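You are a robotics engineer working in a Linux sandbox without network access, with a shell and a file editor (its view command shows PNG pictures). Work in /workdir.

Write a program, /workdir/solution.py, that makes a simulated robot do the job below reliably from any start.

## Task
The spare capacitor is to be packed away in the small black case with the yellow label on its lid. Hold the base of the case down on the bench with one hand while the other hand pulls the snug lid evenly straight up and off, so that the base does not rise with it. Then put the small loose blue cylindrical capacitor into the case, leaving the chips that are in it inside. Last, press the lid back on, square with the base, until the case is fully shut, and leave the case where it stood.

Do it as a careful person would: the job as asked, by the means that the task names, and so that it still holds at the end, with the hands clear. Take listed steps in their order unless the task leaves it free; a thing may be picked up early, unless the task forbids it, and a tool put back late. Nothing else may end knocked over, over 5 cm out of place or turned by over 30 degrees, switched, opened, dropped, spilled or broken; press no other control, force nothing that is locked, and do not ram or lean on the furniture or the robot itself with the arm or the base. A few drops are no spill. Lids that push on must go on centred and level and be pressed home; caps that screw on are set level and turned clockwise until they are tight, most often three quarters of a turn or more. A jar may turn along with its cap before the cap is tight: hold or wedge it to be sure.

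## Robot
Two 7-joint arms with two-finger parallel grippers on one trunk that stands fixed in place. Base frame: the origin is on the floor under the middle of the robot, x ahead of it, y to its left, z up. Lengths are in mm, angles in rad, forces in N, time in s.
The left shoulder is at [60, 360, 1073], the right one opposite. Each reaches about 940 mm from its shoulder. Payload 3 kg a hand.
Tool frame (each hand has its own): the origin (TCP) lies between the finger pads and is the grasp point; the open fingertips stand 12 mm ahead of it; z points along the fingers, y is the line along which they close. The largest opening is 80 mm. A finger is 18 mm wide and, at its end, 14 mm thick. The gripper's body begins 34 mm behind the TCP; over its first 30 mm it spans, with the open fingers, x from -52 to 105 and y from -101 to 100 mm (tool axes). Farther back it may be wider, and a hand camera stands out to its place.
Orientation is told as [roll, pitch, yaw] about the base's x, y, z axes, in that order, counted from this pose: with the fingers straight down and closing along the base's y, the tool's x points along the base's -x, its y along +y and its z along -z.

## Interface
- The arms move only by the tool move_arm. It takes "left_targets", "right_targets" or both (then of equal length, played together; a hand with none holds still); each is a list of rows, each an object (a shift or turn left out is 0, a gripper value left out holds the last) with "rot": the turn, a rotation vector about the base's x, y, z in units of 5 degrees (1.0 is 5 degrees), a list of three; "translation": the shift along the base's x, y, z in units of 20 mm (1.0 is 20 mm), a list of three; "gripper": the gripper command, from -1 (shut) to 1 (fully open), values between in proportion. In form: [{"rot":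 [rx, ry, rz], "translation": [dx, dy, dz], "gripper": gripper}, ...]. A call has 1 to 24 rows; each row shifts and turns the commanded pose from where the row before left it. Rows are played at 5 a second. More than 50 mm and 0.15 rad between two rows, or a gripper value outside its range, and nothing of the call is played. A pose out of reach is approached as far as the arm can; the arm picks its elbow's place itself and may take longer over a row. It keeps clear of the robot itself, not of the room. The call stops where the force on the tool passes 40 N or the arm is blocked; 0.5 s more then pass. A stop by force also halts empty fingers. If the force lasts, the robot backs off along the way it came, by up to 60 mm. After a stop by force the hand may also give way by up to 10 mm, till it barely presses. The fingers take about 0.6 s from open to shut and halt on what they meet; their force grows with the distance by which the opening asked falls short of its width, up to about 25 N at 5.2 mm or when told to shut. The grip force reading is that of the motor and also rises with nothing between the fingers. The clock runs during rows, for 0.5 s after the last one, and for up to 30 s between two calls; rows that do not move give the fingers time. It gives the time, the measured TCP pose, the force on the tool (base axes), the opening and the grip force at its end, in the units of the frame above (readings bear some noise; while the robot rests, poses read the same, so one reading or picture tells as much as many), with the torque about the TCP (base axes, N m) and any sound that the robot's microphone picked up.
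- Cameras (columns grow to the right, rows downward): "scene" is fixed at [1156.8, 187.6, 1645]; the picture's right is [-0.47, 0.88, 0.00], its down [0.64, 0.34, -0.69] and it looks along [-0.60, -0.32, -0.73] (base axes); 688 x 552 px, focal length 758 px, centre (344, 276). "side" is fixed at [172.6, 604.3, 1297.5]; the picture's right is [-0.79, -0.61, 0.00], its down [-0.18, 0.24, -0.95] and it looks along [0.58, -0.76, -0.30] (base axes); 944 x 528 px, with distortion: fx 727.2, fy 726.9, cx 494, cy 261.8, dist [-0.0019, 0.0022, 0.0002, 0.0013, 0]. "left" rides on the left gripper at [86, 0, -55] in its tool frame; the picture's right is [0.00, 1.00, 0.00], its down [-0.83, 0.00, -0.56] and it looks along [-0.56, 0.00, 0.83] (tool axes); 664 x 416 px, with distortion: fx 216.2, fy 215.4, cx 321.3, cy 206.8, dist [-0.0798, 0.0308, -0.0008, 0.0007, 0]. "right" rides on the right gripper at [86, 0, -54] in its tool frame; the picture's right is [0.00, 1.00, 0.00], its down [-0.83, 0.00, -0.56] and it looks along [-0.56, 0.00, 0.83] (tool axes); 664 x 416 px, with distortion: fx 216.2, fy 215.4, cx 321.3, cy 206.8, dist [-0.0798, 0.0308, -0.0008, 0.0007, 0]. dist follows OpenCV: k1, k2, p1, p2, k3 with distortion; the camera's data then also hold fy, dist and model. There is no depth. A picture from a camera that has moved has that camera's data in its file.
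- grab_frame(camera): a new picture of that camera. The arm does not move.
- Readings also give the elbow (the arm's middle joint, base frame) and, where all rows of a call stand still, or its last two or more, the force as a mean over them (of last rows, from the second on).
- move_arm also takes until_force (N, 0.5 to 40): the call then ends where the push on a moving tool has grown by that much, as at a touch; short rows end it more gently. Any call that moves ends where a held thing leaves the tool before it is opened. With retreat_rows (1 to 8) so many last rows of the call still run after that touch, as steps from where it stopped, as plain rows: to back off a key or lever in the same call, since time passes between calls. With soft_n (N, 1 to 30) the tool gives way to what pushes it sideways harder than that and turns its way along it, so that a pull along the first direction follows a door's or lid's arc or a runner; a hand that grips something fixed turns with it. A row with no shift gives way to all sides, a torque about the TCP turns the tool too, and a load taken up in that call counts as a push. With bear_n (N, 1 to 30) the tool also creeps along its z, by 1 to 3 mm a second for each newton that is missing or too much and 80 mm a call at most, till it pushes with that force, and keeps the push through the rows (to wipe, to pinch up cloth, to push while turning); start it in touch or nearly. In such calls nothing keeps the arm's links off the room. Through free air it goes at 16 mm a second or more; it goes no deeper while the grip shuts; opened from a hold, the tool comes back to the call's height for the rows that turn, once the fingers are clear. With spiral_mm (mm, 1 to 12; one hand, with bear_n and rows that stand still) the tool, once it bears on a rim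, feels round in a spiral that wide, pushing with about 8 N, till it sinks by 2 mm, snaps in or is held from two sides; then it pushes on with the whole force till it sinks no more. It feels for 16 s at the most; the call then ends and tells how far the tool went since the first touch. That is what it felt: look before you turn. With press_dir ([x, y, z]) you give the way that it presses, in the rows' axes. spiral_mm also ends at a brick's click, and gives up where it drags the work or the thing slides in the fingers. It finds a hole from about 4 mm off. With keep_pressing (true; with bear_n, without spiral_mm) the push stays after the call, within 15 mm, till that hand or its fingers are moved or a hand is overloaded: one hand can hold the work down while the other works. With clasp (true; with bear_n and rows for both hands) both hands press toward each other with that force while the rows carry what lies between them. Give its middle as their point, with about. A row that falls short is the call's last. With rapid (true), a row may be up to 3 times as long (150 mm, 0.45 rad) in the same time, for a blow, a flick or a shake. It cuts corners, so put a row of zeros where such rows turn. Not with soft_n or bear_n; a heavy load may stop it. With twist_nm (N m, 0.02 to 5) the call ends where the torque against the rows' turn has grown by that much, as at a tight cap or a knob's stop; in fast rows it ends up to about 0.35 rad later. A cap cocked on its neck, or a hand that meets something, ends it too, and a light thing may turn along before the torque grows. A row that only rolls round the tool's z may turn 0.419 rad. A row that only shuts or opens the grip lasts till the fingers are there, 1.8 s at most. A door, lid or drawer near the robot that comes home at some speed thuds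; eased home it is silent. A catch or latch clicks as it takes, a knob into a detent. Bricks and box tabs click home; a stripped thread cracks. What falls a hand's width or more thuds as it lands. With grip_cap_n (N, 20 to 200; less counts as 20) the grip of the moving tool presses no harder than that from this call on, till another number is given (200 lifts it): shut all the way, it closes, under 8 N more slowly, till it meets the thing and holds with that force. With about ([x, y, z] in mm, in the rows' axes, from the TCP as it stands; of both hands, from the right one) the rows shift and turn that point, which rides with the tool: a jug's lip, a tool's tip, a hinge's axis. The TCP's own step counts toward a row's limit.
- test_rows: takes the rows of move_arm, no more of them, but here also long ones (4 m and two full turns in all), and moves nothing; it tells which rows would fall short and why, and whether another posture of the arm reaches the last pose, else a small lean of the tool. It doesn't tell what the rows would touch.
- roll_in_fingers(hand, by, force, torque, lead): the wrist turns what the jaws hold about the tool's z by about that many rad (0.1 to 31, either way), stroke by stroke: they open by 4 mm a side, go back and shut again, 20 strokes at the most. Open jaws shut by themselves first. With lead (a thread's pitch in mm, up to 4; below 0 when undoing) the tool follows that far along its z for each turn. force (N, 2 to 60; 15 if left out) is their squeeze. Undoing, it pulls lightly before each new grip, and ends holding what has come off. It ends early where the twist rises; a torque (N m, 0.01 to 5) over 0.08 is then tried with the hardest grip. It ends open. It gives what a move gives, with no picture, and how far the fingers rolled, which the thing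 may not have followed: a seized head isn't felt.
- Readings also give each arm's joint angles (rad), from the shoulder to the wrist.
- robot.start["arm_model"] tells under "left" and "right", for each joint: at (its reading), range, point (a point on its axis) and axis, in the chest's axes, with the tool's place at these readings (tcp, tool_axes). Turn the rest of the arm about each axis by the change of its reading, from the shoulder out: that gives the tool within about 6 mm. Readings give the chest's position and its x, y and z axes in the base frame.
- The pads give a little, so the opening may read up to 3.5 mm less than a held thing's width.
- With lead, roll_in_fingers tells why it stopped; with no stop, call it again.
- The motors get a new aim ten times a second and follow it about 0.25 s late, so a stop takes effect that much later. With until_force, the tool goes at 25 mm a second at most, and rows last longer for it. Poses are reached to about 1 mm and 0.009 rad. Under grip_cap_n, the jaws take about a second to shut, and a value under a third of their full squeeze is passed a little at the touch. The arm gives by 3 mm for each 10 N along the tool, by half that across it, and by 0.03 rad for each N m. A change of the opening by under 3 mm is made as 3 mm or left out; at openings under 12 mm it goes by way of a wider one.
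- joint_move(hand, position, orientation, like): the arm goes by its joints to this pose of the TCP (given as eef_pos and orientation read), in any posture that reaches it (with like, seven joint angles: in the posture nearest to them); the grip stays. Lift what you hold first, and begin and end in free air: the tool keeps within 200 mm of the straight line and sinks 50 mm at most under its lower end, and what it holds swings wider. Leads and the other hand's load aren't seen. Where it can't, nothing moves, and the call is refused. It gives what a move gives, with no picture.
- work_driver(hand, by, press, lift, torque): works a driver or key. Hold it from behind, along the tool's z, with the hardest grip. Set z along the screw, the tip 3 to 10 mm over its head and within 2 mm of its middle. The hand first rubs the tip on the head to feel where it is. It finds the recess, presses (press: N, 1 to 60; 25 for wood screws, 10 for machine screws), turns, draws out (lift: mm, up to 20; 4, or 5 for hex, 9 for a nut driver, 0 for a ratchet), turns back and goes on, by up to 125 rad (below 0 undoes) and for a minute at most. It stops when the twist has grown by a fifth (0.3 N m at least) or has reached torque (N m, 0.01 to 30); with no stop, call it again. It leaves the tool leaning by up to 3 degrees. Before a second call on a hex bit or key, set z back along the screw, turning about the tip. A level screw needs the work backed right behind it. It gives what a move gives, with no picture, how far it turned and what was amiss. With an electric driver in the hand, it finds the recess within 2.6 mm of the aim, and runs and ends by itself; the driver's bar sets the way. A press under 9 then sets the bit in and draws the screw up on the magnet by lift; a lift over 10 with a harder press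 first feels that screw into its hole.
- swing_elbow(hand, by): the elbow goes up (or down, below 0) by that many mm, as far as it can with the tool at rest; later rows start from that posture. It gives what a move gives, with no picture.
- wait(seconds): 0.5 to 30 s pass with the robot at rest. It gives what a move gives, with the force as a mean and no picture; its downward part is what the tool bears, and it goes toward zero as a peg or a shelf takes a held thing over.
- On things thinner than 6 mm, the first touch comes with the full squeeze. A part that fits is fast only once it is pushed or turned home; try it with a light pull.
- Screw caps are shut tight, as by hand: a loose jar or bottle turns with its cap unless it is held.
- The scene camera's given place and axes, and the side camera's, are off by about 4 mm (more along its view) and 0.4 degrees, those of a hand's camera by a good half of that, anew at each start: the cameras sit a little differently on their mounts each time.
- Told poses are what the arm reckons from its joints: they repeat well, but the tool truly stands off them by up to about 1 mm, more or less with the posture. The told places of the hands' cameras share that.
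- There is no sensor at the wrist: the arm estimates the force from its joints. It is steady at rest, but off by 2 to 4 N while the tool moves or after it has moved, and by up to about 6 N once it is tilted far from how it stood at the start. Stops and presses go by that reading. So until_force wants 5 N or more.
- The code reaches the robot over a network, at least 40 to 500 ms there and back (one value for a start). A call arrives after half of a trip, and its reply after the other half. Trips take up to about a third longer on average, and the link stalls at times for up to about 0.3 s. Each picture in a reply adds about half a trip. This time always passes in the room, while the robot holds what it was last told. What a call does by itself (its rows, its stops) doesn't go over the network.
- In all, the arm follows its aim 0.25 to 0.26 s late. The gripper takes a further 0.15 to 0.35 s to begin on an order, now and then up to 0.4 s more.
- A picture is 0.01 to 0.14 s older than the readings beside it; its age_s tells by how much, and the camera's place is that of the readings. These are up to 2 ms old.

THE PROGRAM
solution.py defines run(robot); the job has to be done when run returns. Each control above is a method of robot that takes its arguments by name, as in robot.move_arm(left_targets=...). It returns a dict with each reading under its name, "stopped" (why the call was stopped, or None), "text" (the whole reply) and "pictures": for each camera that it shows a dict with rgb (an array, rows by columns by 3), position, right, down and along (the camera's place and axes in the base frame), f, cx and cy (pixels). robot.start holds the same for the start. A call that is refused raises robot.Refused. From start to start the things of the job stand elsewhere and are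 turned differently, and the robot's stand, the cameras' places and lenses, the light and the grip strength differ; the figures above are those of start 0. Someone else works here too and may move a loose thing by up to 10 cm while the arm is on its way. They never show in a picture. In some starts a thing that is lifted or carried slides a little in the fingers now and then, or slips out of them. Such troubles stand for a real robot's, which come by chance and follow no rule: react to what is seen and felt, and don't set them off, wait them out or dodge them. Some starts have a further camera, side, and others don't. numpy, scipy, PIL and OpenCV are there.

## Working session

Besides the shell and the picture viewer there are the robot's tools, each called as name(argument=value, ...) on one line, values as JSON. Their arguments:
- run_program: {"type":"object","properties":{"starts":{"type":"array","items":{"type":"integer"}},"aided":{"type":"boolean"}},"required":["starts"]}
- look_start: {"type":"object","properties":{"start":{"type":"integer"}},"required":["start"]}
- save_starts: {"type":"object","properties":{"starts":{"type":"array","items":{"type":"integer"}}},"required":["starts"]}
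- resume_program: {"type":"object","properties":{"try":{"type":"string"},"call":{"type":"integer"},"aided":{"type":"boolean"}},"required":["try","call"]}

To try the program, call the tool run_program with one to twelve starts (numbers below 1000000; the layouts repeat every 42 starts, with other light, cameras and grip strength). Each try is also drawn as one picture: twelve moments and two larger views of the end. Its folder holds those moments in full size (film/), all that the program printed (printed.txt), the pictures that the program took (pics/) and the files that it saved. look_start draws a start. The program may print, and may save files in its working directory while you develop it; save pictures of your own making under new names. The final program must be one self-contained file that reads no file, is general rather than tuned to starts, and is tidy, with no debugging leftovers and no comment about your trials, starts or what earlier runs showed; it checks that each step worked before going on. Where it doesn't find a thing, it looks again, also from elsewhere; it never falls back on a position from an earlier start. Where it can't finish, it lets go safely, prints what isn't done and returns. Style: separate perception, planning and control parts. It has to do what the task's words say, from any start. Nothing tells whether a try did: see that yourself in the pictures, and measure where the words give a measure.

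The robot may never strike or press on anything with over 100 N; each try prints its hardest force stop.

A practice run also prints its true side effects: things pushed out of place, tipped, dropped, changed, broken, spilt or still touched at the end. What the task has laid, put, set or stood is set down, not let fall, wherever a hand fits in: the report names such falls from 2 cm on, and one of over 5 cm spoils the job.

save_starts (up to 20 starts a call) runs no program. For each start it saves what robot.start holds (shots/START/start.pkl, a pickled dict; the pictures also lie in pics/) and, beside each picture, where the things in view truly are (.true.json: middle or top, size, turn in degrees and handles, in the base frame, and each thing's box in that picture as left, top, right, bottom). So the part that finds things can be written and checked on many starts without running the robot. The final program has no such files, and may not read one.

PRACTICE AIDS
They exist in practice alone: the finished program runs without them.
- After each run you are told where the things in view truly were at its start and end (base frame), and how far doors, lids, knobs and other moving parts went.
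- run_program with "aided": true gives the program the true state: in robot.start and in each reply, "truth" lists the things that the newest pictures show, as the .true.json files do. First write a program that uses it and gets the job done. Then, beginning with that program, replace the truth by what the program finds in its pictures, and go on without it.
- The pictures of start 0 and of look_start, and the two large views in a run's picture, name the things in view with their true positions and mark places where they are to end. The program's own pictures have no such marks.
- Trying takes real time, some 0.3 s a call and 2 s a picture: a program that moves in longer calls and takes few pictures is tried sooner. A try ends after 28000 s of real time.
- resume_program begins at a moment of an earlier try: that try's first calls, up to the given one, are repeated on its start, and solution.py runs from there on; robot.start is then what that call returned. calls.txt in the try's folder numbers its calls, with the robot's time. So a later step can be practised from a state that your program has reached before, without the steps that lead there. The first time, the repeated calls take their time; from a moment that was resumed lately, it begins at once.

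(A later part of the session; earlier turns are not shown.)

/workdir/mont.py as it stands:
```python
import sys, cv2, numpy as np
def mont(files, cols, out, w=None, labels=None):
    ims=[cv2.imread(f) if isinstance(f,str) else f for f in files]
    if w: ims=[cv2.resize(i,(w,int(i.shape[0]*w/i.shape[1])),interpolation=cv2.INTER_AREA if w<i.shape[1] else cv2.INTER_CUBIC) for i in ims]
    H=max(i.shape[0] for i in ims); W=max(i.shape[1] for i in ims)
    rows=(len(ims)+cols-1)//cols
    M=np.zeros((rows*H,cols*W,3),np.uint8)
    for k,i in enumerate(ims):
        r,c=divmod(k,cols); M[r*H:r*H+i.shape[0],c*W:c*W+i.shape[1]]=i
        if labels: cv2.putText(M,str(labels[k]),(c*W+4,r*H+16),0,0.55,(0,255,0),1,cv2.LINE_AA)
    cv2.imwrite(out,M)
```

```bash
cd /workdir; cat > lib0.py <<'E'
import numpy as np, cv2, pickle
from scipy.spatial.transform import Rotation as Rot
R0=np.diag([-1.,1,-1])
def toolR(o): return Rot.from_euler('xyz',o).as_matrix()@R0
def ori(R): return Rot.from_matrix(R@R0).as_euler('xyz').tolist()
def frame(z,x):
    z=np.array(z,float); z/=np.linalg.norm(z); x=np.array(x,float); x-=z*(x@z); x/=np.linalg.norm(x)
    return np.stack([x,np.cross(z,x),z],1)
def slant(side,a,up):
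    a=np.radians(a)
    return frame([0,-side*np.cos(a),-np.sin(a)],np.array([0,-side*np.sin(a),np.cos(a)])*(1 if up else -1))
class Bot:
    def __init__(s,robot):
        s.r=robot; s.last=robot.start; s.n=0
    def pose(s,h): return np.array(s.last[h+'_eef_pos'],float),toolR(s.last[h+'_orientation'])
    def rows(s,h,p,R,n,g=None):
        p0,Ra=s.pose(h); d=(np.array(p)-p0)/n; w=Rot.from_matrix(R@Ra.T).as_rotvec()/n
        row={'translation':(d/20).tolist(),'rot':(np.degrees(w)/5).tolist()}
        if g is not None: row['gripper']=g
        return [dict(row) for _ in range(n)]
    def need(s,h,p,R,step):
        p0,Ra=s.pose(h)
        return max(1,int(np.ceil(max(np.linalg.norm(p-p0)/step,Rot.from_matrix(R@Ra.T).magnitude()/0.14))))
    def go(s,tag='',step=40,g=None,kw={},**T):
        n=max(s.need(h,np.array(p),R,step) for h,(p,R) in T.items())
        rows={h+'_targets':s.rows(h,p,R,n,g) for h,(p,R) in T.items()}
        for i in range(0,n,24):
            s.last=s.r.move_arm(**{k:v[i:i+24] for k,v in rows.items()},**kw)
            if s.last['stopped']: break
        s.show(tag,T)
    def show(s,tag,T={}):
        L=s.last; print('--',tag,'t',L['clock'],'stopped',L['stopped'],'pics',list(L.get('pictures',{})))
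        for h in ('left','right'):
            e=''
            if h in T:
                p,R=s.pose(h); e='err %s rot %s'%(np.round(p-T[h][0],1),np.round(Rot.from_matrix(R@T[h][1].T).as_rotvec(),3))
            print('  ',h,L[h+'_eef_pos'],'F',L[h+'_contact_force'],'M',L[h+'_ft_torque'],'open',L[h+'_opening'],L[h+'_grasp_force'],e)
        extra=[l for l in L['text'].split('\n') if not l.startswith(('left_','right_','chest','clock'))]
        if extra: print('   TEXT',extra)
        for t in L.get('truth',[]) if isinstance(L.get('truth',[]),list) else L['truth']['things']:
            if 'case' in t['name'] or 'capacitor' in t['name'] or 'chip' in t['name']: print('      ',t['name'],t['centre'],t.get('yaw'),t.get('tilt'),t.get('size'))
    def grip(s,h,g,n=1,**kw):
        s.last=s.r.move_arm(**{h+'_targets':[{'gripper':g}]*n},**kw); s.show('grip '+h)
    def test(s,tag,**T):
        n=1
        rows={h+'_targets':s.rows(h,p,R,n) for h,(p,R) in T.items()}
        r=s.r.test_rows(**rows); print('TEST',tag,r['text'])
    def pic(s,c):
        r=s.r.grab_frame(camera=c); return r['pictures'][c]
def truth(L,name):
    T=L['truth']; T=T if isinstance(T,list) else T['things']
    return [t for t in T if t['name']==name][0]
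E
cat > exp1.py <<'E'
def run(robot):
    b=Bot(robot); print(type(robot.start['truth']), dir(robot))
    c=np.array(truth(robot.start,'black chip case')['centre']); c[2]=0
    RL=slant(1,50,0); RR=slant(-1,40,1)
    pl=c+[0,3,906.5]; pr=c+[0,-46,874]
    b.test('L',left=(pl+[0,60,100],RL)); b.test('R',right=(pr+[0,-80,100],RR))
    b.go('pre',left=(pl+[0,60,100],RL),right=(pr+[0,-80,100],RR))
    print(b.last['text'])
    b.pic('left'); b.pic('right'); b.pic('side')
    b.go('L down',left=(pl+[0,0,30],RL))
    b.go('L at',step=15,left=(pl,RL))
    for a,up in ((35,1),(40,1),(45,1),(50,1)):
        b.test('R %d %d'%(a,up),right=(pr,slant(-1,a,up)))
    b.go('R pre',right=(pr+[0,-35,10],RR))
    b.go('R at',step=12,right=(pr,RR))
    print(b.last['text'])
    b.pic('left'); b.pic('right'); b.pic('side')
    b.grip('right',-1)
    b.grip('left',-1)
    for i in range(8):
        b.go('lift',step=3,left=(pl+[0,0,3*(i+1)],RL))
    b.pic('left'); b.pic('right'); b.pic('side')
    b.go('away',step=20,left=(pl+[0,110,40],RL))
    b.pic('left'); b.pic('right'); b.pic('side'); b.pic('scene')
E
cat lib0.py exp1.py > solution.py
```

```text
(no output)
```

run_program(starts=[21], aided=true)

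```text
start 21: the program ran to its end; ended at 34 s after 35 calls; force stops 0; side effects: esd case is still touched; esd case/cap is still touched; picture: runs/003_start21/film.png
truly, at the start (base frame, mm): black chip case middle [729.0, 99.0, 870.0], turned 0.0 degrees; spare capacitor middle [839.0, -119.0, 855.0], turned 11.0 degrees; chip case lid middle [729.0, 99.0, 896.0], turned 0.0 degrees; new relay middle [936.0, -153.0, 863.0], turned -96.0 degrees; old relay middle [944.0, -254.0, 861.0], turned 15.0 degrees
truly, at the end (base frame, mm): black chip case middle [729.0, 99.0, 870.0], turned 0.0 degrees; spare capacitor middle [839.0, -119.0, 855.0], turned 11.0 degrees; chip case lid middle [729.0, 209.0, 936.0], turned 0.0 degrees; spare chip middle [729.0, 78.0, 880.0], turned 5.0 degrees; spare chip middle [728.0, 120.0, 880.0], turned -4.0 degrees; pliers middle [913.0, 341.0, 858.0], turned -70.0 degrees; iron cord middle [976.0, 146.0, 856.0]; flux brush middle [998.0, 48.0, 854.0], turned 2.0 degrees; lacquer brush middle [998.0, 28.0, 854.0], turned 2.0 degrees; new relay middle [936.0, -153.0, 863.0], turned -96.0 degrees; new relay middle [956.0, -155.0, 863.0], turned -96.0 degrees; control board middle [965.0, -131.0, 869.0], turned -96.0 degrees; small solder reel middle [1045.0, -15.0, 866.0], turned -90.0 degrees; cover flap middle [1022.0, -142.0, 880.0], turned to -0.0 degrees (shut 0.0, open 110.0); soldering iron middle [1101.0, 235.0, 891.0], turned -90.0 degrees; tip tinner tin middle [1080.0, -82.0, 871.0], turned -70.0 degrees
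truly, parts that move: cover flap turns from 0 (shut) to 110 (open) degrees: -0 at the start, -0 to -0 on the way, -0 at the end; preheater power key slides from 0 (shut) to 2 (open) mm: -0 at the start, -0 to -0 on the way, -0 at the end
     black chip case [729.0, 99.0, 870.0] 0.0 0 [57.0, 98.0, 40.0]
       spare capacitor [839.0, -119.0, 855.0] 11.0 0 [30.0, 10.0, 10.0]
       chip case lid [729.0, 100.0, 912.0] 1.0 0 [58.0, 99.0, 12.0]
-- lift t 26.7 stopped None pics []
   left [729.0, 101.5, 924.4] F [1.1, 0.9, -0.6] M [-0.01, 0.26, 0.14] open 57.1 30.9 err [ 0.  -0.5 -0.1] rot [ 0.    -0.007 -0.003]
   right [729.1, 52.7, 874.4] F [-1.1, 1.2, 3.9] M [-0.27, -0.13, -0.15] open 56.5 31.0 
   TEXT ["left joints allow a turn about the tool's z of: [2.618, -4.014]"]
       black chip case [729.0, 99.0, 870.0] 0.0 0 [57.0, 98.0, 40.0]
       spare capacitor [839.0, -119.0, 855.0] 11.0 0 [30.0, 10.0, 10.0]
       chip case lid [729.0, 99.0, 915.0] 0.0 1 [58.0, 99.0, 12.0]
-- lift t 27.9 stopped None pics []
   left [729.3, 102.0, 927.5] F [0.8, 0.7, 0.9] M [0.07, 0.21, 0.13] open 57.1 31.0 err [0.3 0.  0. ] rot [ 0.005 -0.    -0.001]
   right [729.1, 52.7, 874.4] F [-1.4, 0.9, 4.2] M [-0.27, -0.1, -0.14] open 56.5 31.3 
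   TEXT ["left joints allow a turn about the tool's z of: [2.618, -4.014]"]
       black chip case [729.0, 99.0, 870.0] 0.0 0 [57.0, 98.0, 40.0]
       spare capacitor [839.0, -119.0, 855.0] 11.0 0 [30.0, 10.0, 10.0]
       chip case lid [729.0, 99.0, 918.0] 0.0 1 [58.0, 99.0, 12.0]
-- lift t 29.1 stopped None pics []
   left [729.2, 101.9, 930.8] F [0.2, 1.5, 0.4] M [0.04, 0.14, 0.12] open 57.1 31.2 err [ 0.2 -0.1  0.3] rot [-0.002  0.007 -0.002]
   right [729.1, 52.8, 874.4] F [-1.4, 0.8, 4.0] M [-0.27, -0.09, -0.15] open 56.5 31.2 
   TEXT ["left joints allow a turn about the tool's z of: [2.618, -4.014]"]
       black chip case [729.0, 99.0, 870.0] 0.0 0 [57.0, 98.0, 40.0]
       spare capacitor [839.0, -119.0, 855.0] 11.0 0 [30.0, 10.0, 10.0]
       chip case lid [729.0, 99.0, 921.0] 0.0 0 [58.0, 99.0, 12.0]
-- away t 32.5 stopped None pics []
   left [728.7, 211.1, 945.9] F [-1.3, 0.7, -0.4] M [-0.05, 0.05, 0.29] open 57.1 30.7 err [-0.3 -0.9 -0.6] rot [-0.002  0.002  0.001]
   right [729.1, 52.8, 874.4] F [-1.4, 0.5, 4.2] M [-0.27, -0.1, -0.12] open 56.5 30.5 
   TEXT ["left joints allow a turn about the tool's z of: [2.618, -4.014]"]
       black chip case [729.0, 99.0, 870.0] 0.0 0 [57.0, 98.0, 40.0]
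       spare capacitor [839.0, -119.0, 855.0] 11.0 0 [30.0, 10.0, 10.0]
       chip case lid [729.0, 208.0, 936.0] 0.0 0 [58.0, 99.0, 12.0]
       spare chip [729.0, 78.0, 880.0] 5.0 0 [26.0, 24.0, 4.0]
       spare chip [728.0, 120.0, 880.0] -4.0 0 [26.0, 24.0, 4.0]
```

```bash
cd /workdir; ls runs/003_start21 runs/003_start21/pics | head -80; grep -v '^       ' runs/003_start21/printed.txt | grep -v "TEXT \[\"left joints allow" | cut -c1-330 | head -120
```

```text
runs/003_start21:
calls.txt
film
film.png
pics
printed.txt
solution.py

runs/003_start21/pics:
000_left.json
000_left.png
000_right.json
000_right.png
000_scene.json
000_scene.png
000_side.json
000_side.png
004_left.json
004_left.png
006_right.json
006_right.png
007_side.json
007_side.png
017_left.json
017_left.png
018_right.json
018_right.png
019_side.json
019_side.png
033_left.json
033_left.png
034_right.json
034_right.png
035_side.json
035_side.png
038_left.json
038_left.png
039_right.json
039_right.png
040_side.json
040_side.png
041_scene.json
041_scene.png
<class 'list'> ['Refused', '__class__', '__delattr__', '__dict__', '__dir__', '__doc__', '__eq__', '__firstlineno__', '__format__', '__ge__', '__getattr__', '__getattribute__', '__getstate__', '__gt__', '__hash__', '__init__', '__init_subclass__', '__le__', '__lt__', '__module__', '__ne__', '__new__', '__reduce__', '__reduce_ex_
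TEST L every row is in reach
TEST R every row is in reach
-- pre t 4.7 stopped None pics []
   left [728.3, 162.3, 1006.3] F [0.0, 2.2, 0.2] M [-0.01, 0.1, 0.36] open 80.0 0.1 err [-0.7  0.3 -0.2] rot [ 0.    -0.005  0.005]
   right [728.7, -24.9, 974.5] F [-1.7, 1.3, 0.6] M [-0.06, -0.2, -0.22] open 80.0 0.1 err [-0.3  2.1  0.5] rot [0.    0.002 0.004]
clock: 4.7
left_eef_pos: [728.3, 162.3, 1006.3]
left_orientation: [0.007, -0.698, -1.57]
left_contact_force: [0.0, 2.2, 0.2]
left_ft_torque: [-0.01, 0.1, 0.36]
left_opening: 80.0
left_grasp_force: 0.1
left_joint angles: [-0.056, 0.49, 0.241, 1.662, 0.703, 1.0, -1.806]
left_elbow: [280.0, 353.1, 1314.0]
right_eef_pos: [728.7, -24.9, 974.5]
right_orientation: [-0.003, 0.873, -1.569]
right_contact_force: [-1.7, 1.3, 0.6]
right_ft_torque: [-0.06, -0.2, -0.22]
right_opening: 80.0
right_grasp_force: 0.1
right_joint angles: [0.178, 0.642, 0.187, 1.545, 0.963, 0.915, 1.281]
right_elbow: [307.0, -300.2, 1278.1]
left joints allow a turn about the tool's z of: [1.92, -4.014]
right joints allow a turn about the tool's z of: [0.698, -5.76]
chest position: [-0.0, -0.1, 1073.0]
chest axes: [[1.0, 0.0, 0.0], [0.0, 1.0, 0.0], [0.0, 0.0, 1.0]]
-- L down t 7.6 stopped None pics []
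   left [728.9, 102.3, 936.8] F [-0.6, 2.9, 1.6] M [-0.14, 0.03, 0.37] open 80.0 0.0 err [-0.1  0.3  0.3] rot [-0.002  0.004 -0.001]
   right [728.4, -25.3, 974.0] F [-2.3, 1.1, 0.6] M [-0.04, -0.22, -0.31] open 80.0 0.1 
-- L at t 9.0 stopped None pics []
   left [728.9, 102.1, 906.0] F [0.0, 1.9, 1.5] M [-0.16, 0.11, 0.33] open 80.0 0.0 err [-0.1  0.1 -0.5] rot [-0.002  0.004 -0.001]
   right [728.3, -25.3, 974.1] F [-2.3, 1.0, 0.1] M [0.0, -0.2, -0.32] open 80.0 0.0 
TEST R 35 1 every row is in reach
TEST R 40 1 every row is in reach
TEST R 45 1 every row is in reach
TEST R 50 1 every row is in reach
-- R pre t 12.4 stopped None pics []
   left [728.7, 102.0, 905.9] F [0.0, 1.9, 0.8] M [-0.11, 0.11, 0.3] open 80.0 0.1 
   right [729.7, 16.6, 884.3] F [-0.2, 0.9, 0.7] M [-0.09, -0.14, -0.15] open 80.0 0.0 err [ 0.7 -1.4  0.3] rot [-0.002  0.002 -0.003]
   TEXT ["right joints allow a turn about the tool's z of: [0.873, -5.76]"]
-- R at t 14.0 stopped None pics []
   left [728.7, 102.0, 905.9] F [0.0, 1.9, 0.8] M [-0.12, 0.08, 0.31] open 80.0 0.0 
   right [729.0, 52.7, 873.7] F [-1.8, -0.1, 0.0] M [-0.04, -0.22, -0.19] open 80.0 0.1 err [ 0.  -0.3 -0.3] rot [-0.002  0.003 -0.003]
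   TEXT ["right joints allow a turn about the tool's z of: [0.873, -5.76]"]
clock: 14.0
left_eef_pos: [728.7, 102.0, 905.9]
left_orientation: [-0.005, -0.698, -1.569]
left_contact_force: [0.0, 1.9, 0.8]
left_ft_torque: [-0.12, 0.08, 0.31]
left_opening: 80.0
left_grasp_force: 0.0
left_joint angles: [0.021, 0.682, 0.281, 1.63, 0.721, 0.82, -1.84]
left_elbow: [319.9, 331.9, 1268.0]
right_eef_pos: [729.0, 52.7, 873.7]
right_orientation: [-0.005, 0.871, -1.578]
right_contact_force: [-1.8, -0.1, 0.0]
right_ft_torque: [-0.04, -0.22, -0.19]
right_opening: 80.0
right_grasp_force: 0.1
right_joint angles: [0.283, 0.899, 0.223, 1.375, 0.986, 0.761, 1.262]
right_elbow: [340.9, -260.0, 1206.9]
right joints allow a turn about the tool's z of: [0.873, -5.76]
chest position: [-0.0, -0.2, 1073.0]
chest axes: [[1.0, 0.0, 0.0], [0.0, 1.0, 0.0001], [0.0, -0.0001, 1.0]]
-- grip right t 17.6 stopped None pics []
   left [728.7, 102.0, 905.9] F [0.0, 1.9, 0.8] M [-0.11, 0.1, 0.31] open 80.0 0.1 
   right [729.0, 52.8, 874.1] F [-0.4, 1.0, 2.5] M [-0.15, -0.05, -0.1] open 56.5 31.3 
   TEXT ["right joints allow a turn about the tool's z of: [0.873, -5.76]"]
-- grip left t 19.8 stopped None pics []
   left [728.5, 101.9, 905.9] F [-0.3, 1.9, 1.2] M [-0.04, 0.07, 0.31] open 57.1 30.5 
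   right [729.0, 52.7, 874.1] F [-0.1, 0.6, 3.0] M [-0.16, -0.04, -0.11] open 56.5 31.5 
-- lift t 20.9 stopped None pics []
   left [729.3, 101.5, 907.2] F [-1.6, 1.9, -3.6] M [-0.18, 0.19, 0.24] open 57.1 30.8 err [ 0.3 -0.5 -2.3] rot [ 0.005  0.002 -0.002]
   right [729.7, 52.5, 875.3] F [0.8, 1.3, 5.2] M [-0.05, -0.13, -0.16] open 56.5 30.9 
-- lift t 22.2 stopped None pics []
   left [729.3, 101.7, 915.2] F [0.9, 1.8, 0.2] M [-0.09, 0.31, 0.19] open 57.1 31.4 err [ 0.3 -0.3  2.7] rot [ 0.    -0.007 -0.003]
   right [729.0, 52.8, 874.4] F [-1.0, 1.2, 4.3] M [-0.28, -0.1, -0.12] open 56.5 30.7 
-- lift t 23.2 stopped None pics []
   left [728.5, 102.4, 914.7] F [0.4, 1.9, 0.6] M [-0.05, 0.22, 0.29] open 57.1 31.3 err [-0.5  0.4 -0.8] rot [-0.007 -0.002  0.006]
   right [729.0, 52.8, 874.4] F [-1.5, 1.3, 4.1] M [-0.27, -0.1, -0.15] open 56.5 31.1 
-- lift t 24.4 stopped None pics []
   left [729.1, 101.5, 918.5] F [0.3, 0.5, 0.2] M [-0.01, 0.28, 0.27] open 57.1 31.1 err [ 0.1 -0.5  0. ] rot [ 0.005  0.002 -0.003]
   right [729.1, 52.8, 874.4] F [-1.2, 1.8, 4.0] M [-0.28, -0.09, -0.14] open 56.5 31.2 
-- lift t 25.6 stopped None pics []
   left [728.8, 102.7, 921.8] F [1.4, 1.2, 1.0] M [0.02, 0.26, 0.15] open 57.1 30.9 err [-0.2  0.7  0.3] rot [-0.002  0.005  0.007]
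   right [729.1, 52.7, 874.4] F [-1.4, 0.9, 4.0] M [-0.27, -0.11, -0.14] open 56.5 30.8 
-- lift t 26.7 stopped None pics []
   left [729.0, 101.5, 924.4] F [1.1, 0.9, -0.6] M [-0.01, 0.26, 0.14] open 57.1 30.9 err [ 0.  -0.5 -0.1] rot [ 0.    -0.007 -0.003]
   right [729.1, 52.7, 874.4] F [-1.1, 1.2, 3.9] M [-0.27, -0.13, -0.15] open 56.5 31.0 
-- lift t 27.9 stopped None pics []
   left [729.3, 102.0, 927.5] F [0.8, 0.7, 0.9] M [0.07, 0.21, 0.13] open 57.1 31.0 err [0.3 0.  0. ] rot [ 0.005 -0.    -0.001]
   right [729.1, 52.7, 874.4] F [-1.4, 0.9, 4.2] M [-0.27, -0.1, -0.14] open 56.5 31.3 
-- lift t 29.1 stopped None pics []
   left [729.2, 101.9, 930.8] F [0.2, 1.5, 0.4] M [0.04, 0.14, 0.12] open 57.1 31.2 err [ 0.2 -0.1  0.3] rot [-0.002  0.007 -0.002]
   right [729.1, 52.8, 874.4] F [-1.4, 0.8, 4.0] M [-0.27, -0.09, -0.15] open 56.5 31.2 
-- away t 32.5 stopped None pics []
   left [728.7, 211.1, 945.9] F [-1.3, 0.7, -0.4] M [-0.05, 0.05, 0.29] open 57.1 30.7 err [-0.3 -0.9 -0.6] rot [-0.002  0.002  0.001]
   right [729.1, 52.8, 874.4] F [-1.4, 0.5, 4.2] M [-0.27, -0.1, -0.12] open 56.5 30.5 
```

View /workdir/runs/003_start21/film.png

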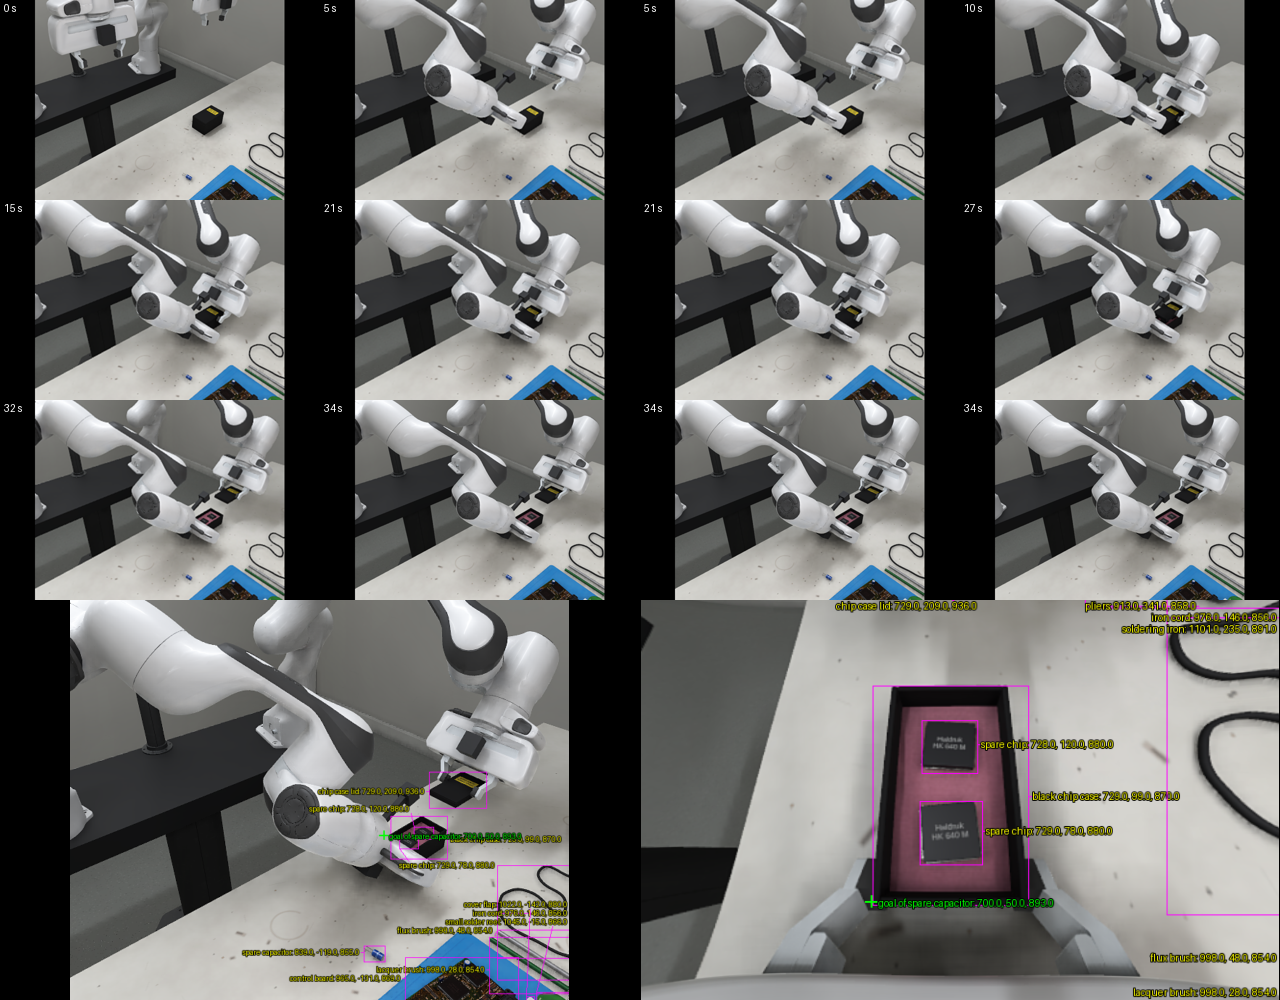

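```bash
cd /workdir; python3 -c "
from mont import *
d='runs/003_start21/pics/'
n=['004_left','006_right','017_left','018_right','033_left','034_right','038_left','039_right']
ims=[(255*(cv2.imread(d+x+'.png')/255.)**0.55).astype(np.uint8) for x in n]
mont(ims,2,'v/a.png',800,n)
"
```

```text
(no output)
```

View /workdir/v/a.png

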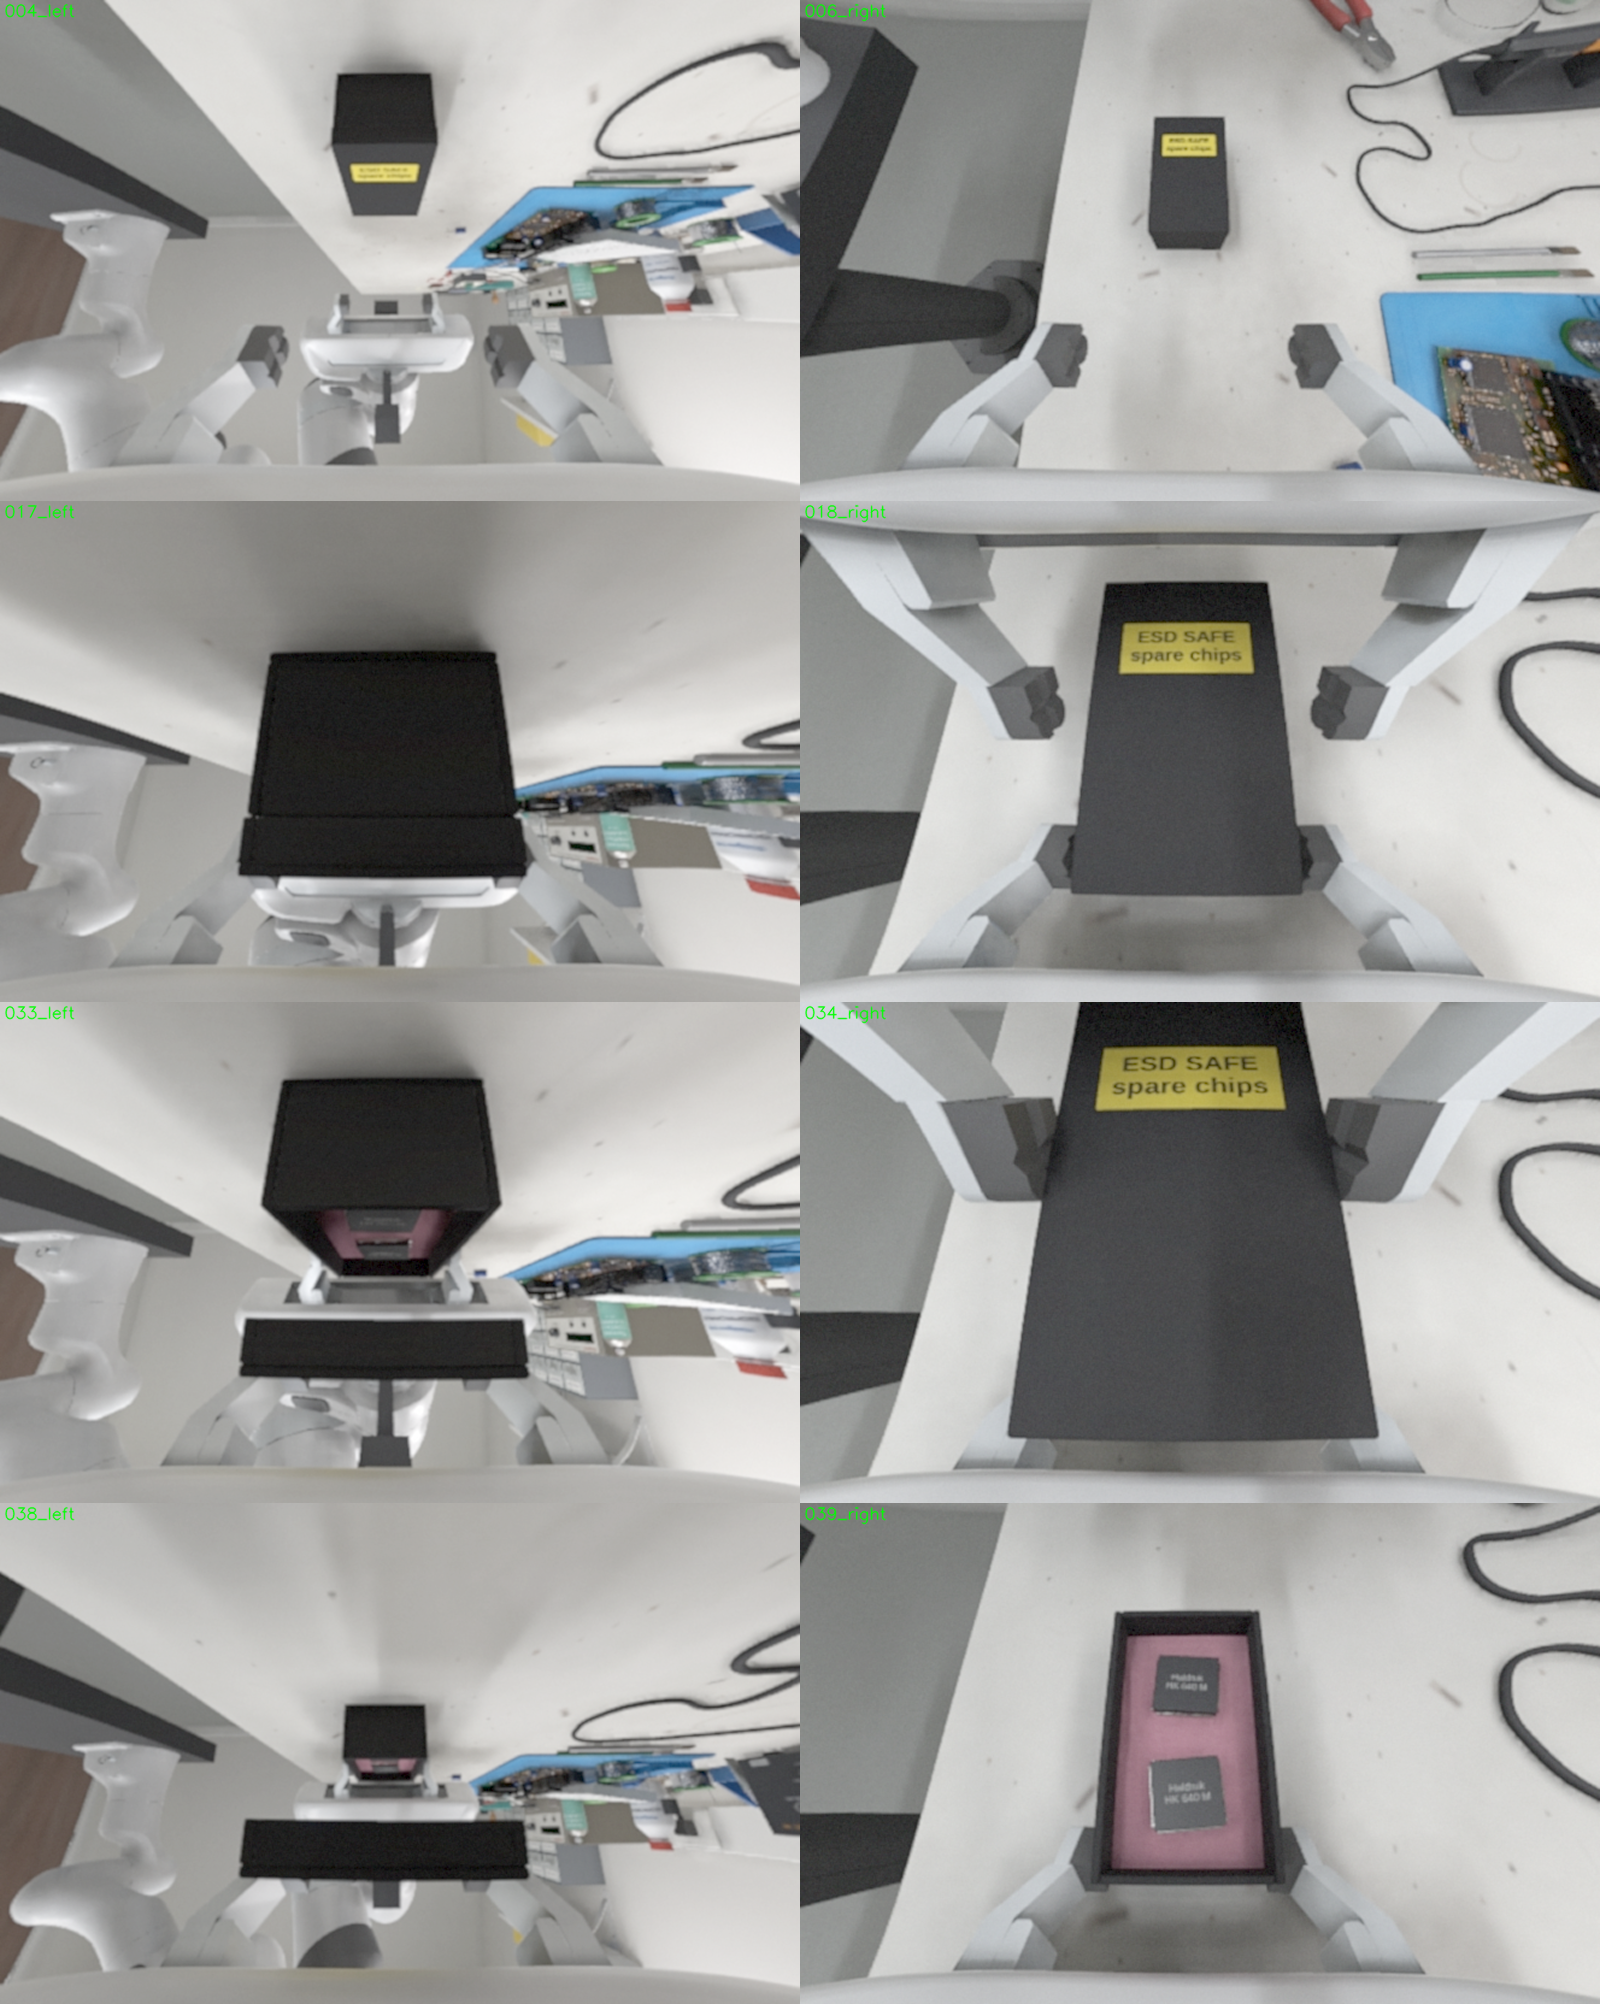

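```bash
cd /workdir; tail -8 runs/003_start21/calls.txt | cut -c1-200; sed -i 's/if not l.startswith((.left_.,.right_.,.chest.,.clock.))/if not l.startswith(("left_","right_","chest","clock","left joints","right joints"))/' lib0.py
cat > exp2.py <<'E'
def run(robot):
    b=Bot(robot); b.last=robot.wait(seconds=0.5)
    c=np.array([729.,99,0])
    RL=slant(1,50,0); RR=slant(-1,40,1)
    pl=c+[0,3,906.0]; pr=c+[0,-46,874]
    b.go('over',step=20,left=(pl+[0,0,20],RL))
    b.go('over',step=10,left=(pl+[0,0,5],RL))
    b.pic('left')
    for i in range(11):
        b.last=robot.move_arm(left_targets=[{'translation':[0,0,-1/20]},{},{},{}]); b.show('down %d'%i)
        if i in (4,6,8,10): b.pic('left')
    for i in range(14):
        b.last=robot.move_arm(left_targets=[{'translation':[0,0,1/20]},{},{},{}]); b.show('up %d'%i)
    b.pic('left')
E
cat lib0.py exp2.py > solution.py
```

```text
28 29.4 s grab_frame
29 29.8 s grab_frame
30 30.3 s grab_frame
31 32.5 s move_arm
32 32.8 s grab_frame
33 33.2 s grab_frame
34 33.7 s grab_frame
35 34.2 s grab_frame
```

resume_program(try="003_start21", call=31, aided=true)

```text
start 21: the program ran to its end; ended at 80 s after 34 calls; force stops 0; side effects: esd case is still touched; esd case/cap is still touched; picture: runs/004_start21/film.png
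truly, at the start (base frame, mm): black chip case middle [729.0, 99.0, 870.0], turned 0.0 degrees; spare capacitor middle [839.0, -119.0, 855.0], turned 11.0 degrees; chip case lid middle [729.0, 99.0, 896.0], turned 0.0 degrees; new relay middle [936.0, -153.0, 863.0], turned -96.0 degrees; old relay middle [944.0, -254.0, 861.0], turned 15.0 degrees
truly, at the end (base frame, mm): black chip case middle [729.0, 99.0, 870.0], turned 0.0 degrees; spare capacitor middle [839.0, -119.0, 855.0], turned 11.0 degrees; chip case lid middle [729.0, 98.0, 903.0], turned 0.0 degrees; spare chip middle [729.0, 78.0, 880.0], turned 5.0 degrees; iron cord middle [976.0, 146.0, 856.0]; flux brush middle [998.0, 48.0, 854.0], turned 2.0 degrees; lacquer brush middle [998.0, 28.0, 854.0], turned 2.0 degrees; new relay middle [936.0, -153.0, 863.0], turned -96.0 degrees; pliers middle [913.0, 341.0, 858.0], turned -70.0 degrees; new relay middle [956.0, -155.0, 863.0], turned -96.0 degrees; control board middle [965.0, -131.0, 869.0], turned -96.0 degrees; small solder reel middle [1045.0, -15.0, 866.0], turned -90.0 degrees; cover flap middle [1022.0, -142.0, 880.0], turned to -0.0 degrees (shut 0.0, open 110.0); old relay middle [944.0, -254.0, 861.0], turned 15.0 degrees; tip tinner tin middle [1080.0, -82.0, 871.0], turned -70.0 degrees; soldering iron middle [1101.0, 235.0, 891.0], turned -90.0 degrees
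truly, parts that move: cover flap turns from 0 (shut) to 110 (open) degrees: -0 at the start, -0 to -0 on the way, -0 at the end; preheater dial turns from 0 (shut) to 240 (open) degrees: 0 at the start, 0 to 0 on the way, 0 at the end
ft [728.6, 101.5, 907.0] F [-0.5, 2.6, -3.2] M [-0.03, 0.04, 0.29] open 57.1 31.3 
   right [729.3, 52.7, 875.0] F [-2.8, 0.3, 5.9] M [-0.17, -0.24, -0.26] open 56.5 31.0 
       black chip case [729.0, 99.0, 871.0] 0.0 0 [57.0, 98.0, 40.0]
       spare capacitor [839.0, -119.0, 855.0] 11.0 0 [30.0, 10.0, 10.0]
       chip case lid [729.0, 99.0, 897.0] 0.0 0 [58.0, 99.0, 12.0]
-- up 9 t 73.2 stopped None pics []
   left [728.8, 101.4, 907.8] F [0.3, 2.7, -4.9] M [0.03, 0.07, 0.25] open 57.1 31.0 
   right [729.3, 52.5, 876.1] F [-2.7, 0.2, 7.4] M [-0.15, -0.24, -0.22] open 56.5 30.9 
       black chip case [729.0, 99.0, 872.0] 0.0 0 [57.0, 98.0, 40.0]
       spare capacitor [839.0, -119.0, 855.0] 11.0 0 [30.0, 10.0, 10.0]
       chip case lid [729.0, 99.0, 898.0] 0.0 0 [58.0, 99.0, 12.0]
-- up 10 t 74.8 stopped None pics []
   left [728.9, 101.3, 908.2] F [0.1, 2.9, -5.4] M [0.02, 0.06, 0.27] open 57.1 30.6 
   right [729.4, 52.4, 876.5] F [-2.5, 0.2, 7.9] M [-0.16, -0.22, -0.24] open 56.5 31.1 
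       black chip case [729.0, 99.0, 873.0] 0.0 0 [57.0, 98.0, 40.0]
       spare capacitor [839.0, -119.0, 855.0] 11.0 0 [30.0, 10.0, 10.0]
       chip case lid [729.0, 98.0, 899.0] 0.0 0 [58.0, 99.0, 12.0]
-- up 11 t 76.4 stopped None pics []
   left [728.9, 101.6, 911.1] F [0.2, 0.7, 1.0] M [-0.03, 0.21, 0.09] open 57.1 30.6 
   right [728.7, 53.0, 873.8] F [-1.1, 2.2, 3.6] M [-0.28, -0.09, -0.09] open 56.5 30.9 
   TEXT ['heard: pop']
       black chip case [728.0, 99.0, 870.0] 0.0 0 [57.0, 98.0, 40.0]
       spare capacitor [839.0, -119.0, 855.0] 11.0 0 [30.0, 10.0, 10.0]
       chip case lid [729.0, 99.0, 901.0] 0.0 0 [58.0, 99.0, 12.0]
-- up 12 t 78.0 stopped None pics []
   left [728.9, 101.6, 912.1] F [1.0, 0.4, 0.4] M [-0.02, 0.3, 0.02] open 57.1 31.3 
   right [728.8, 52.9, 873.9] F [-0.9, 2.2, 3.4] M [-0.27, -0.08, -0.1] open 56.5 31.0 
       black chip case [729.0, 99.0, 870.0] 0.0 0 [57.0, 98.0, 40.0]
       spare capacitor [839.0, -119.0, 855.0] 11.0 0 [30.0, 10.0, 10.0]
       chip case lid [729.0, 99.0, 902.0] 0.0 0 [58.0, 99.0, 12.0]
-- up 13 t 79.7 stopped None pics []
   left [728.9, 101.2, 913.0] F [0.7, 0.9, 0.9] M [-0.02, 0.3, -0.01] open 57.1 30.4 
   right [728.9, 52.9, 873.9] F [-0.7, 2.0, 3.4] M [-0.28, -0.09, -0.11] open 56.5 30.6 
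       black chip case [729.0, 99.0, 870.0] 0.0 0 [57.0, 98.0, 40.0]
       spare capacitor [839.0, -119.0, 855.0] 11.0 0 [30.0, 10.0, 10.0]
       chip case lid [729.0, 99.0, 903.0] 0.0 0 [58.0, 99.0, 12.0]
```

```bash
cd /workdir; cat > cond.py <<'E'
import sys,re
t=open(sys.argv[1]).read()
for blk in t.split('-- ')[1:]:
    L=blk.split('\n'); s=L[0].split(' t ')[0].ljust(9)+(' STOP '+L[0].split('stopped')[1] if 'stopped None' not in L[0] else '')
    for l in L[1:]:
        l=l.strip()
        if l.startswith(('left [','right [')):
            m=re.match(r'(\w)\w+ (\[.*?\]) F (\[.*?\]) M (\[.*?\]) open (\S+)',l); s+=' %s%s F%s'%(m[1].upper(),m[2],m[3])+(' o'+m[5] if len(sys.argv)>2 else '')
        elif l.startswith('TEXT'): s+=' '+l[5:150]
        elif l.startswith('black chip case'): s+=' B'+l[16:].split('[58')[0].split('[57')[0]
        elif l.startswith('chip case lid'): s+=' Lid'+l[14:].split('[58.0, 99')[0]
        elif l.startswith('TEST'): s+='\n'+l
    print(s.replace('.0,',',').replace('.0]',']').replace(', ',','))
E
python3 cond.py runs/004_start21/printed.txt
```

```text
over      L[729,102.4,927] F[-0.3,1.7,1.7] R[728.9,52.9,874] F[-2,1.4,3.8] B[729,99,870] 0.0 0  Lid[729,100,917] 0.0 1 
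over      L[728.7,101.6,910.7] F[0.2,1.7,0.2] R[728.9,52.9,874] F[-1.9,0.9,3.9] B[729,99,870] 0.0 0  Lid[729,99,901] 0.0 0 
down 0    L[728.8,101.6,909.7] F[0.1,1.3,0.9] R[728.9,52.9,874] F[-1.8,1,3.6] B[729,99,870] 0.0 0  Lid[729,99,900] 0.0 0 
down 1    L[728.5,101.6,908.6] F[0.1,1.3,0.6] R[728.9,52.9,874] F[-1.8,1,3.7] B[729,99,870] 0.0 0  Lid[729,99,899] 0.0 0 
down 2    L[728.5,101.7,907.8] F[-0.3,2.4,1] R[728.9,52.9,874] F[-1.9,0.9,3.6] B[729,99,870] 0.0 0  Lid[729,99,898] 0.0 0 
down 3    L[728.8,101.6,907.1] F[0.3,2,1.7] R[728.9,52.9,874] F[-1.8,0.9,3.6] B[729,99,870] 0.0 0  Lid[729,99,897] 0.0 0 
down 4    L[728.8,101.7,907] F[0.2,1.8,3.6] R[728.8,52.9,873.9] F[-1.7,1.1,3.3] B[729,99,870] 0.0 0  Lid[729,99,897] 0.0 0 
down 5    L[728.9,101.8,907] F[-0.2,1.9,5.4] R[728.8,52.9,873.9] F[-1.6,0.9,3.1] B[729,99,870] 0.0 0  Lid[729,99,897] 0.0 0 
down 6    L[729.1,101.9,906.9] F[-0.5,1.8,7.3] R[728.8,52.9,873.9] F[-1.3,1,3] B[729,99,870] 0.0 0  Lid[729,99,897] 0.0 0 
down 7    L[729.2,101.9,906.8] F[-1.3,1.9,9.2] R[728.9,52.9,873.9] F[-0.9,1.1,2.9] B[729,99,870] 0.0 0  Lid[729,99,897] 0.0 0 
down 8    L[729.3,101.9,906.8] F[-1.9,2.1,11] R[728.9,52.9,873.9] F[-0.3,1.1,2.6] B[729,99,870] 0.0 0  Lid[729,99,897] 0.0 0 
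down 9    L[728.7,101.7,905.7] F[-3.8,2.4,12.3] R[729.1,52.8,873.9] F[0.9,1,2.2] ['heard: snap'] B[729,99,870] 0.0 0  Lid[729,99,896] 0.0 0 
down 10   L[728.7,101.7,905.7] F[-3.2,2.3,13.9] R[729.1,52.8,873.9] F[1.4,1.3,2.2] B[729,99,870] 0.0 0  Lid[729,99,896] 0.0 0 
up 0      L[728.7,101.7,905.7] F[-2.6,2,12] R[729.1,52.8,873.9] F[0.8,0.7,2.4] B[729,99,870] 0.0 0  Lid[729,99,896] 0.0 0 
up 1      L[728.7,101.7,905.7] F[-2,2.1,10.1] R[729.1,52.8,873.9] F[0.4,0.6,2.6] B[729,99,870] 0.0 0  Lid[729,99,896] 0.0 0 
up 2      L[728.6,101.7,905.7] F[-1.6,2.2,8.1] R[729,52.9,873.9] F[0.2,0.9,2.8] B[729,99,870] 0.0 0  Lid[729,99,896] 0.0 0 
up 3      L[728.6,101.7,905.7] F[-1,2,6.2] R[729,52.9,873.9] F[-0.4,0.9,3] B[729,99,870] 0.0 0  Lid[729,99,896] 0.0 0 
up 4      L[728.5,101.8,905.8] F[-0.5,1.9,4.2] R[728.9,52.9,873.9] F[-0.9,1,3.3] B[729,99,870] 0.0 0  Lid[729,99,896] 0.0 0 
up 5      L[728.4,101.8,905.8] F[-0.7,1.9,4.3] R[728.9,52.9,873.9] F[-1.2,1.1,3.3] B[729,99,870] 0.0 0  Lid[729,99,896] 0.0 0 
up 6      L[728.6,101.6,905.8] F[-0.8,2.2,1.3] R[729,52.7,874] F[-0.8,0.6,3.4] B[729,99,870] 0.0 0  Lid[729,99,896] 0.0 0 
up 7      L[728.5,101.5,906] F[-0.5,2.4,-1.7] R[729,52.7,874.1] F[-1.4,0.6,3.9] B[729,99,870] 0.0 0  Lid[729,99,896] 0.0 0 
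up 8      L[728.6,101.5,907] F[-0.5,2.6,-3.2] R[729.3,52.7,875] F[-2.8,0.3,5.9] B[729,99,871] 0.0 0  Lid[729,99,897] 0.0 0 
up 9      L[728.8,101.4,907.8] F[0.3,2.7,-4.9] R[729.3,52.5,876.1] F[-2.7,0.2,7.4] B[729,99,872] 0.0 0  Lid[729,99,898] 0.0 0 
up 10     L[728.9,101.3,908.2] F[0.1,2.9,-5.4] R[729.4,52.4,876.5] F[-2.5,0.2,7.9] B[729,99,873] 0.0 0  Lid[729,98,899] 0.0 0 
up 11     L[728.9,101.6,911.1] F[0.2,0.7,1] R[728.7,53,873.8] F[-1.1,2.2,3.6] ['heard: pop'] B[728,99,870] 0.0 0  Lid[729,99,901] 0.0 0 
up 12     L[728.9,101.6,912.1] F[1,0.4,0.4] R[728.8,52.9,873.9] F[-0.9,2.2,3.4] B[729,99,870] 0.0 0  Lid[729,99,902] 0.0 0 
up 13     L[728.9,101.2,913] F[0.7,0.9,0.9] R[728.9,52.9,873.9] F[-0.7,2,3.4] B[729,99,870] 0.0 0  Lid[729,99,903] 0.0 0 
```

```bash
cd /workdir; cat > exp3.py <<'E'
def run(robot):
    b=Bot(robot); b.last=robot.wait(seconds=0.5)
    c=np.array([729.,99,0])
    RL=slant(1,50,0)
    pl=c+[0,3,906.0]
    b.last=robot.move_arm(right_targets=[{}]*4,bear_n=15,press_dir=[0,0,-1],keep_pressing=True); b.show('hold')
    b.go('over',step=20,left=(pl+[0,0,20],RL))
    for dx,dy,yaw,rx in [(2,0,0,0),(3.2,0,0,0),(5,0,0,0),(0,2,0,0),(0,3.2,0,0),(0,5,0,0),(0,0,3,0),(0,0,6,0),(0,0,10,0),(0,0,0,3),(0,0,0,6)]:
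        Q=Rot.from_euler('xz',[rx,yaw],degrees=True).as_matrix()
        p=c+[dx,dy,896]+Q@[0,3,10]
        b.go('T %s'%[dx,dy,yaw,rx],step=10,left=(p+[0,0,8],Q@RL))
        b.go('T',step=10,left=(p+[0,0,6],Q@RL))
        b.last=robot.move_arm(left_targets=[{'translation':[0,0,-2/20]}]*9+[{}]*2); b.show('press')
        b.last=robot.move_arm(left_targets=[{'translation':[0,0,2/20]}]*9+[{}]*2); b.show('up')
        b.last=robot.move_arm(left_targets=[{'translation':[0,0,2/20]}]*2+[{}]*2); b.show('up2')
E
cat lib0.py exp3.py > solution.py
```

```text
(no output)
```

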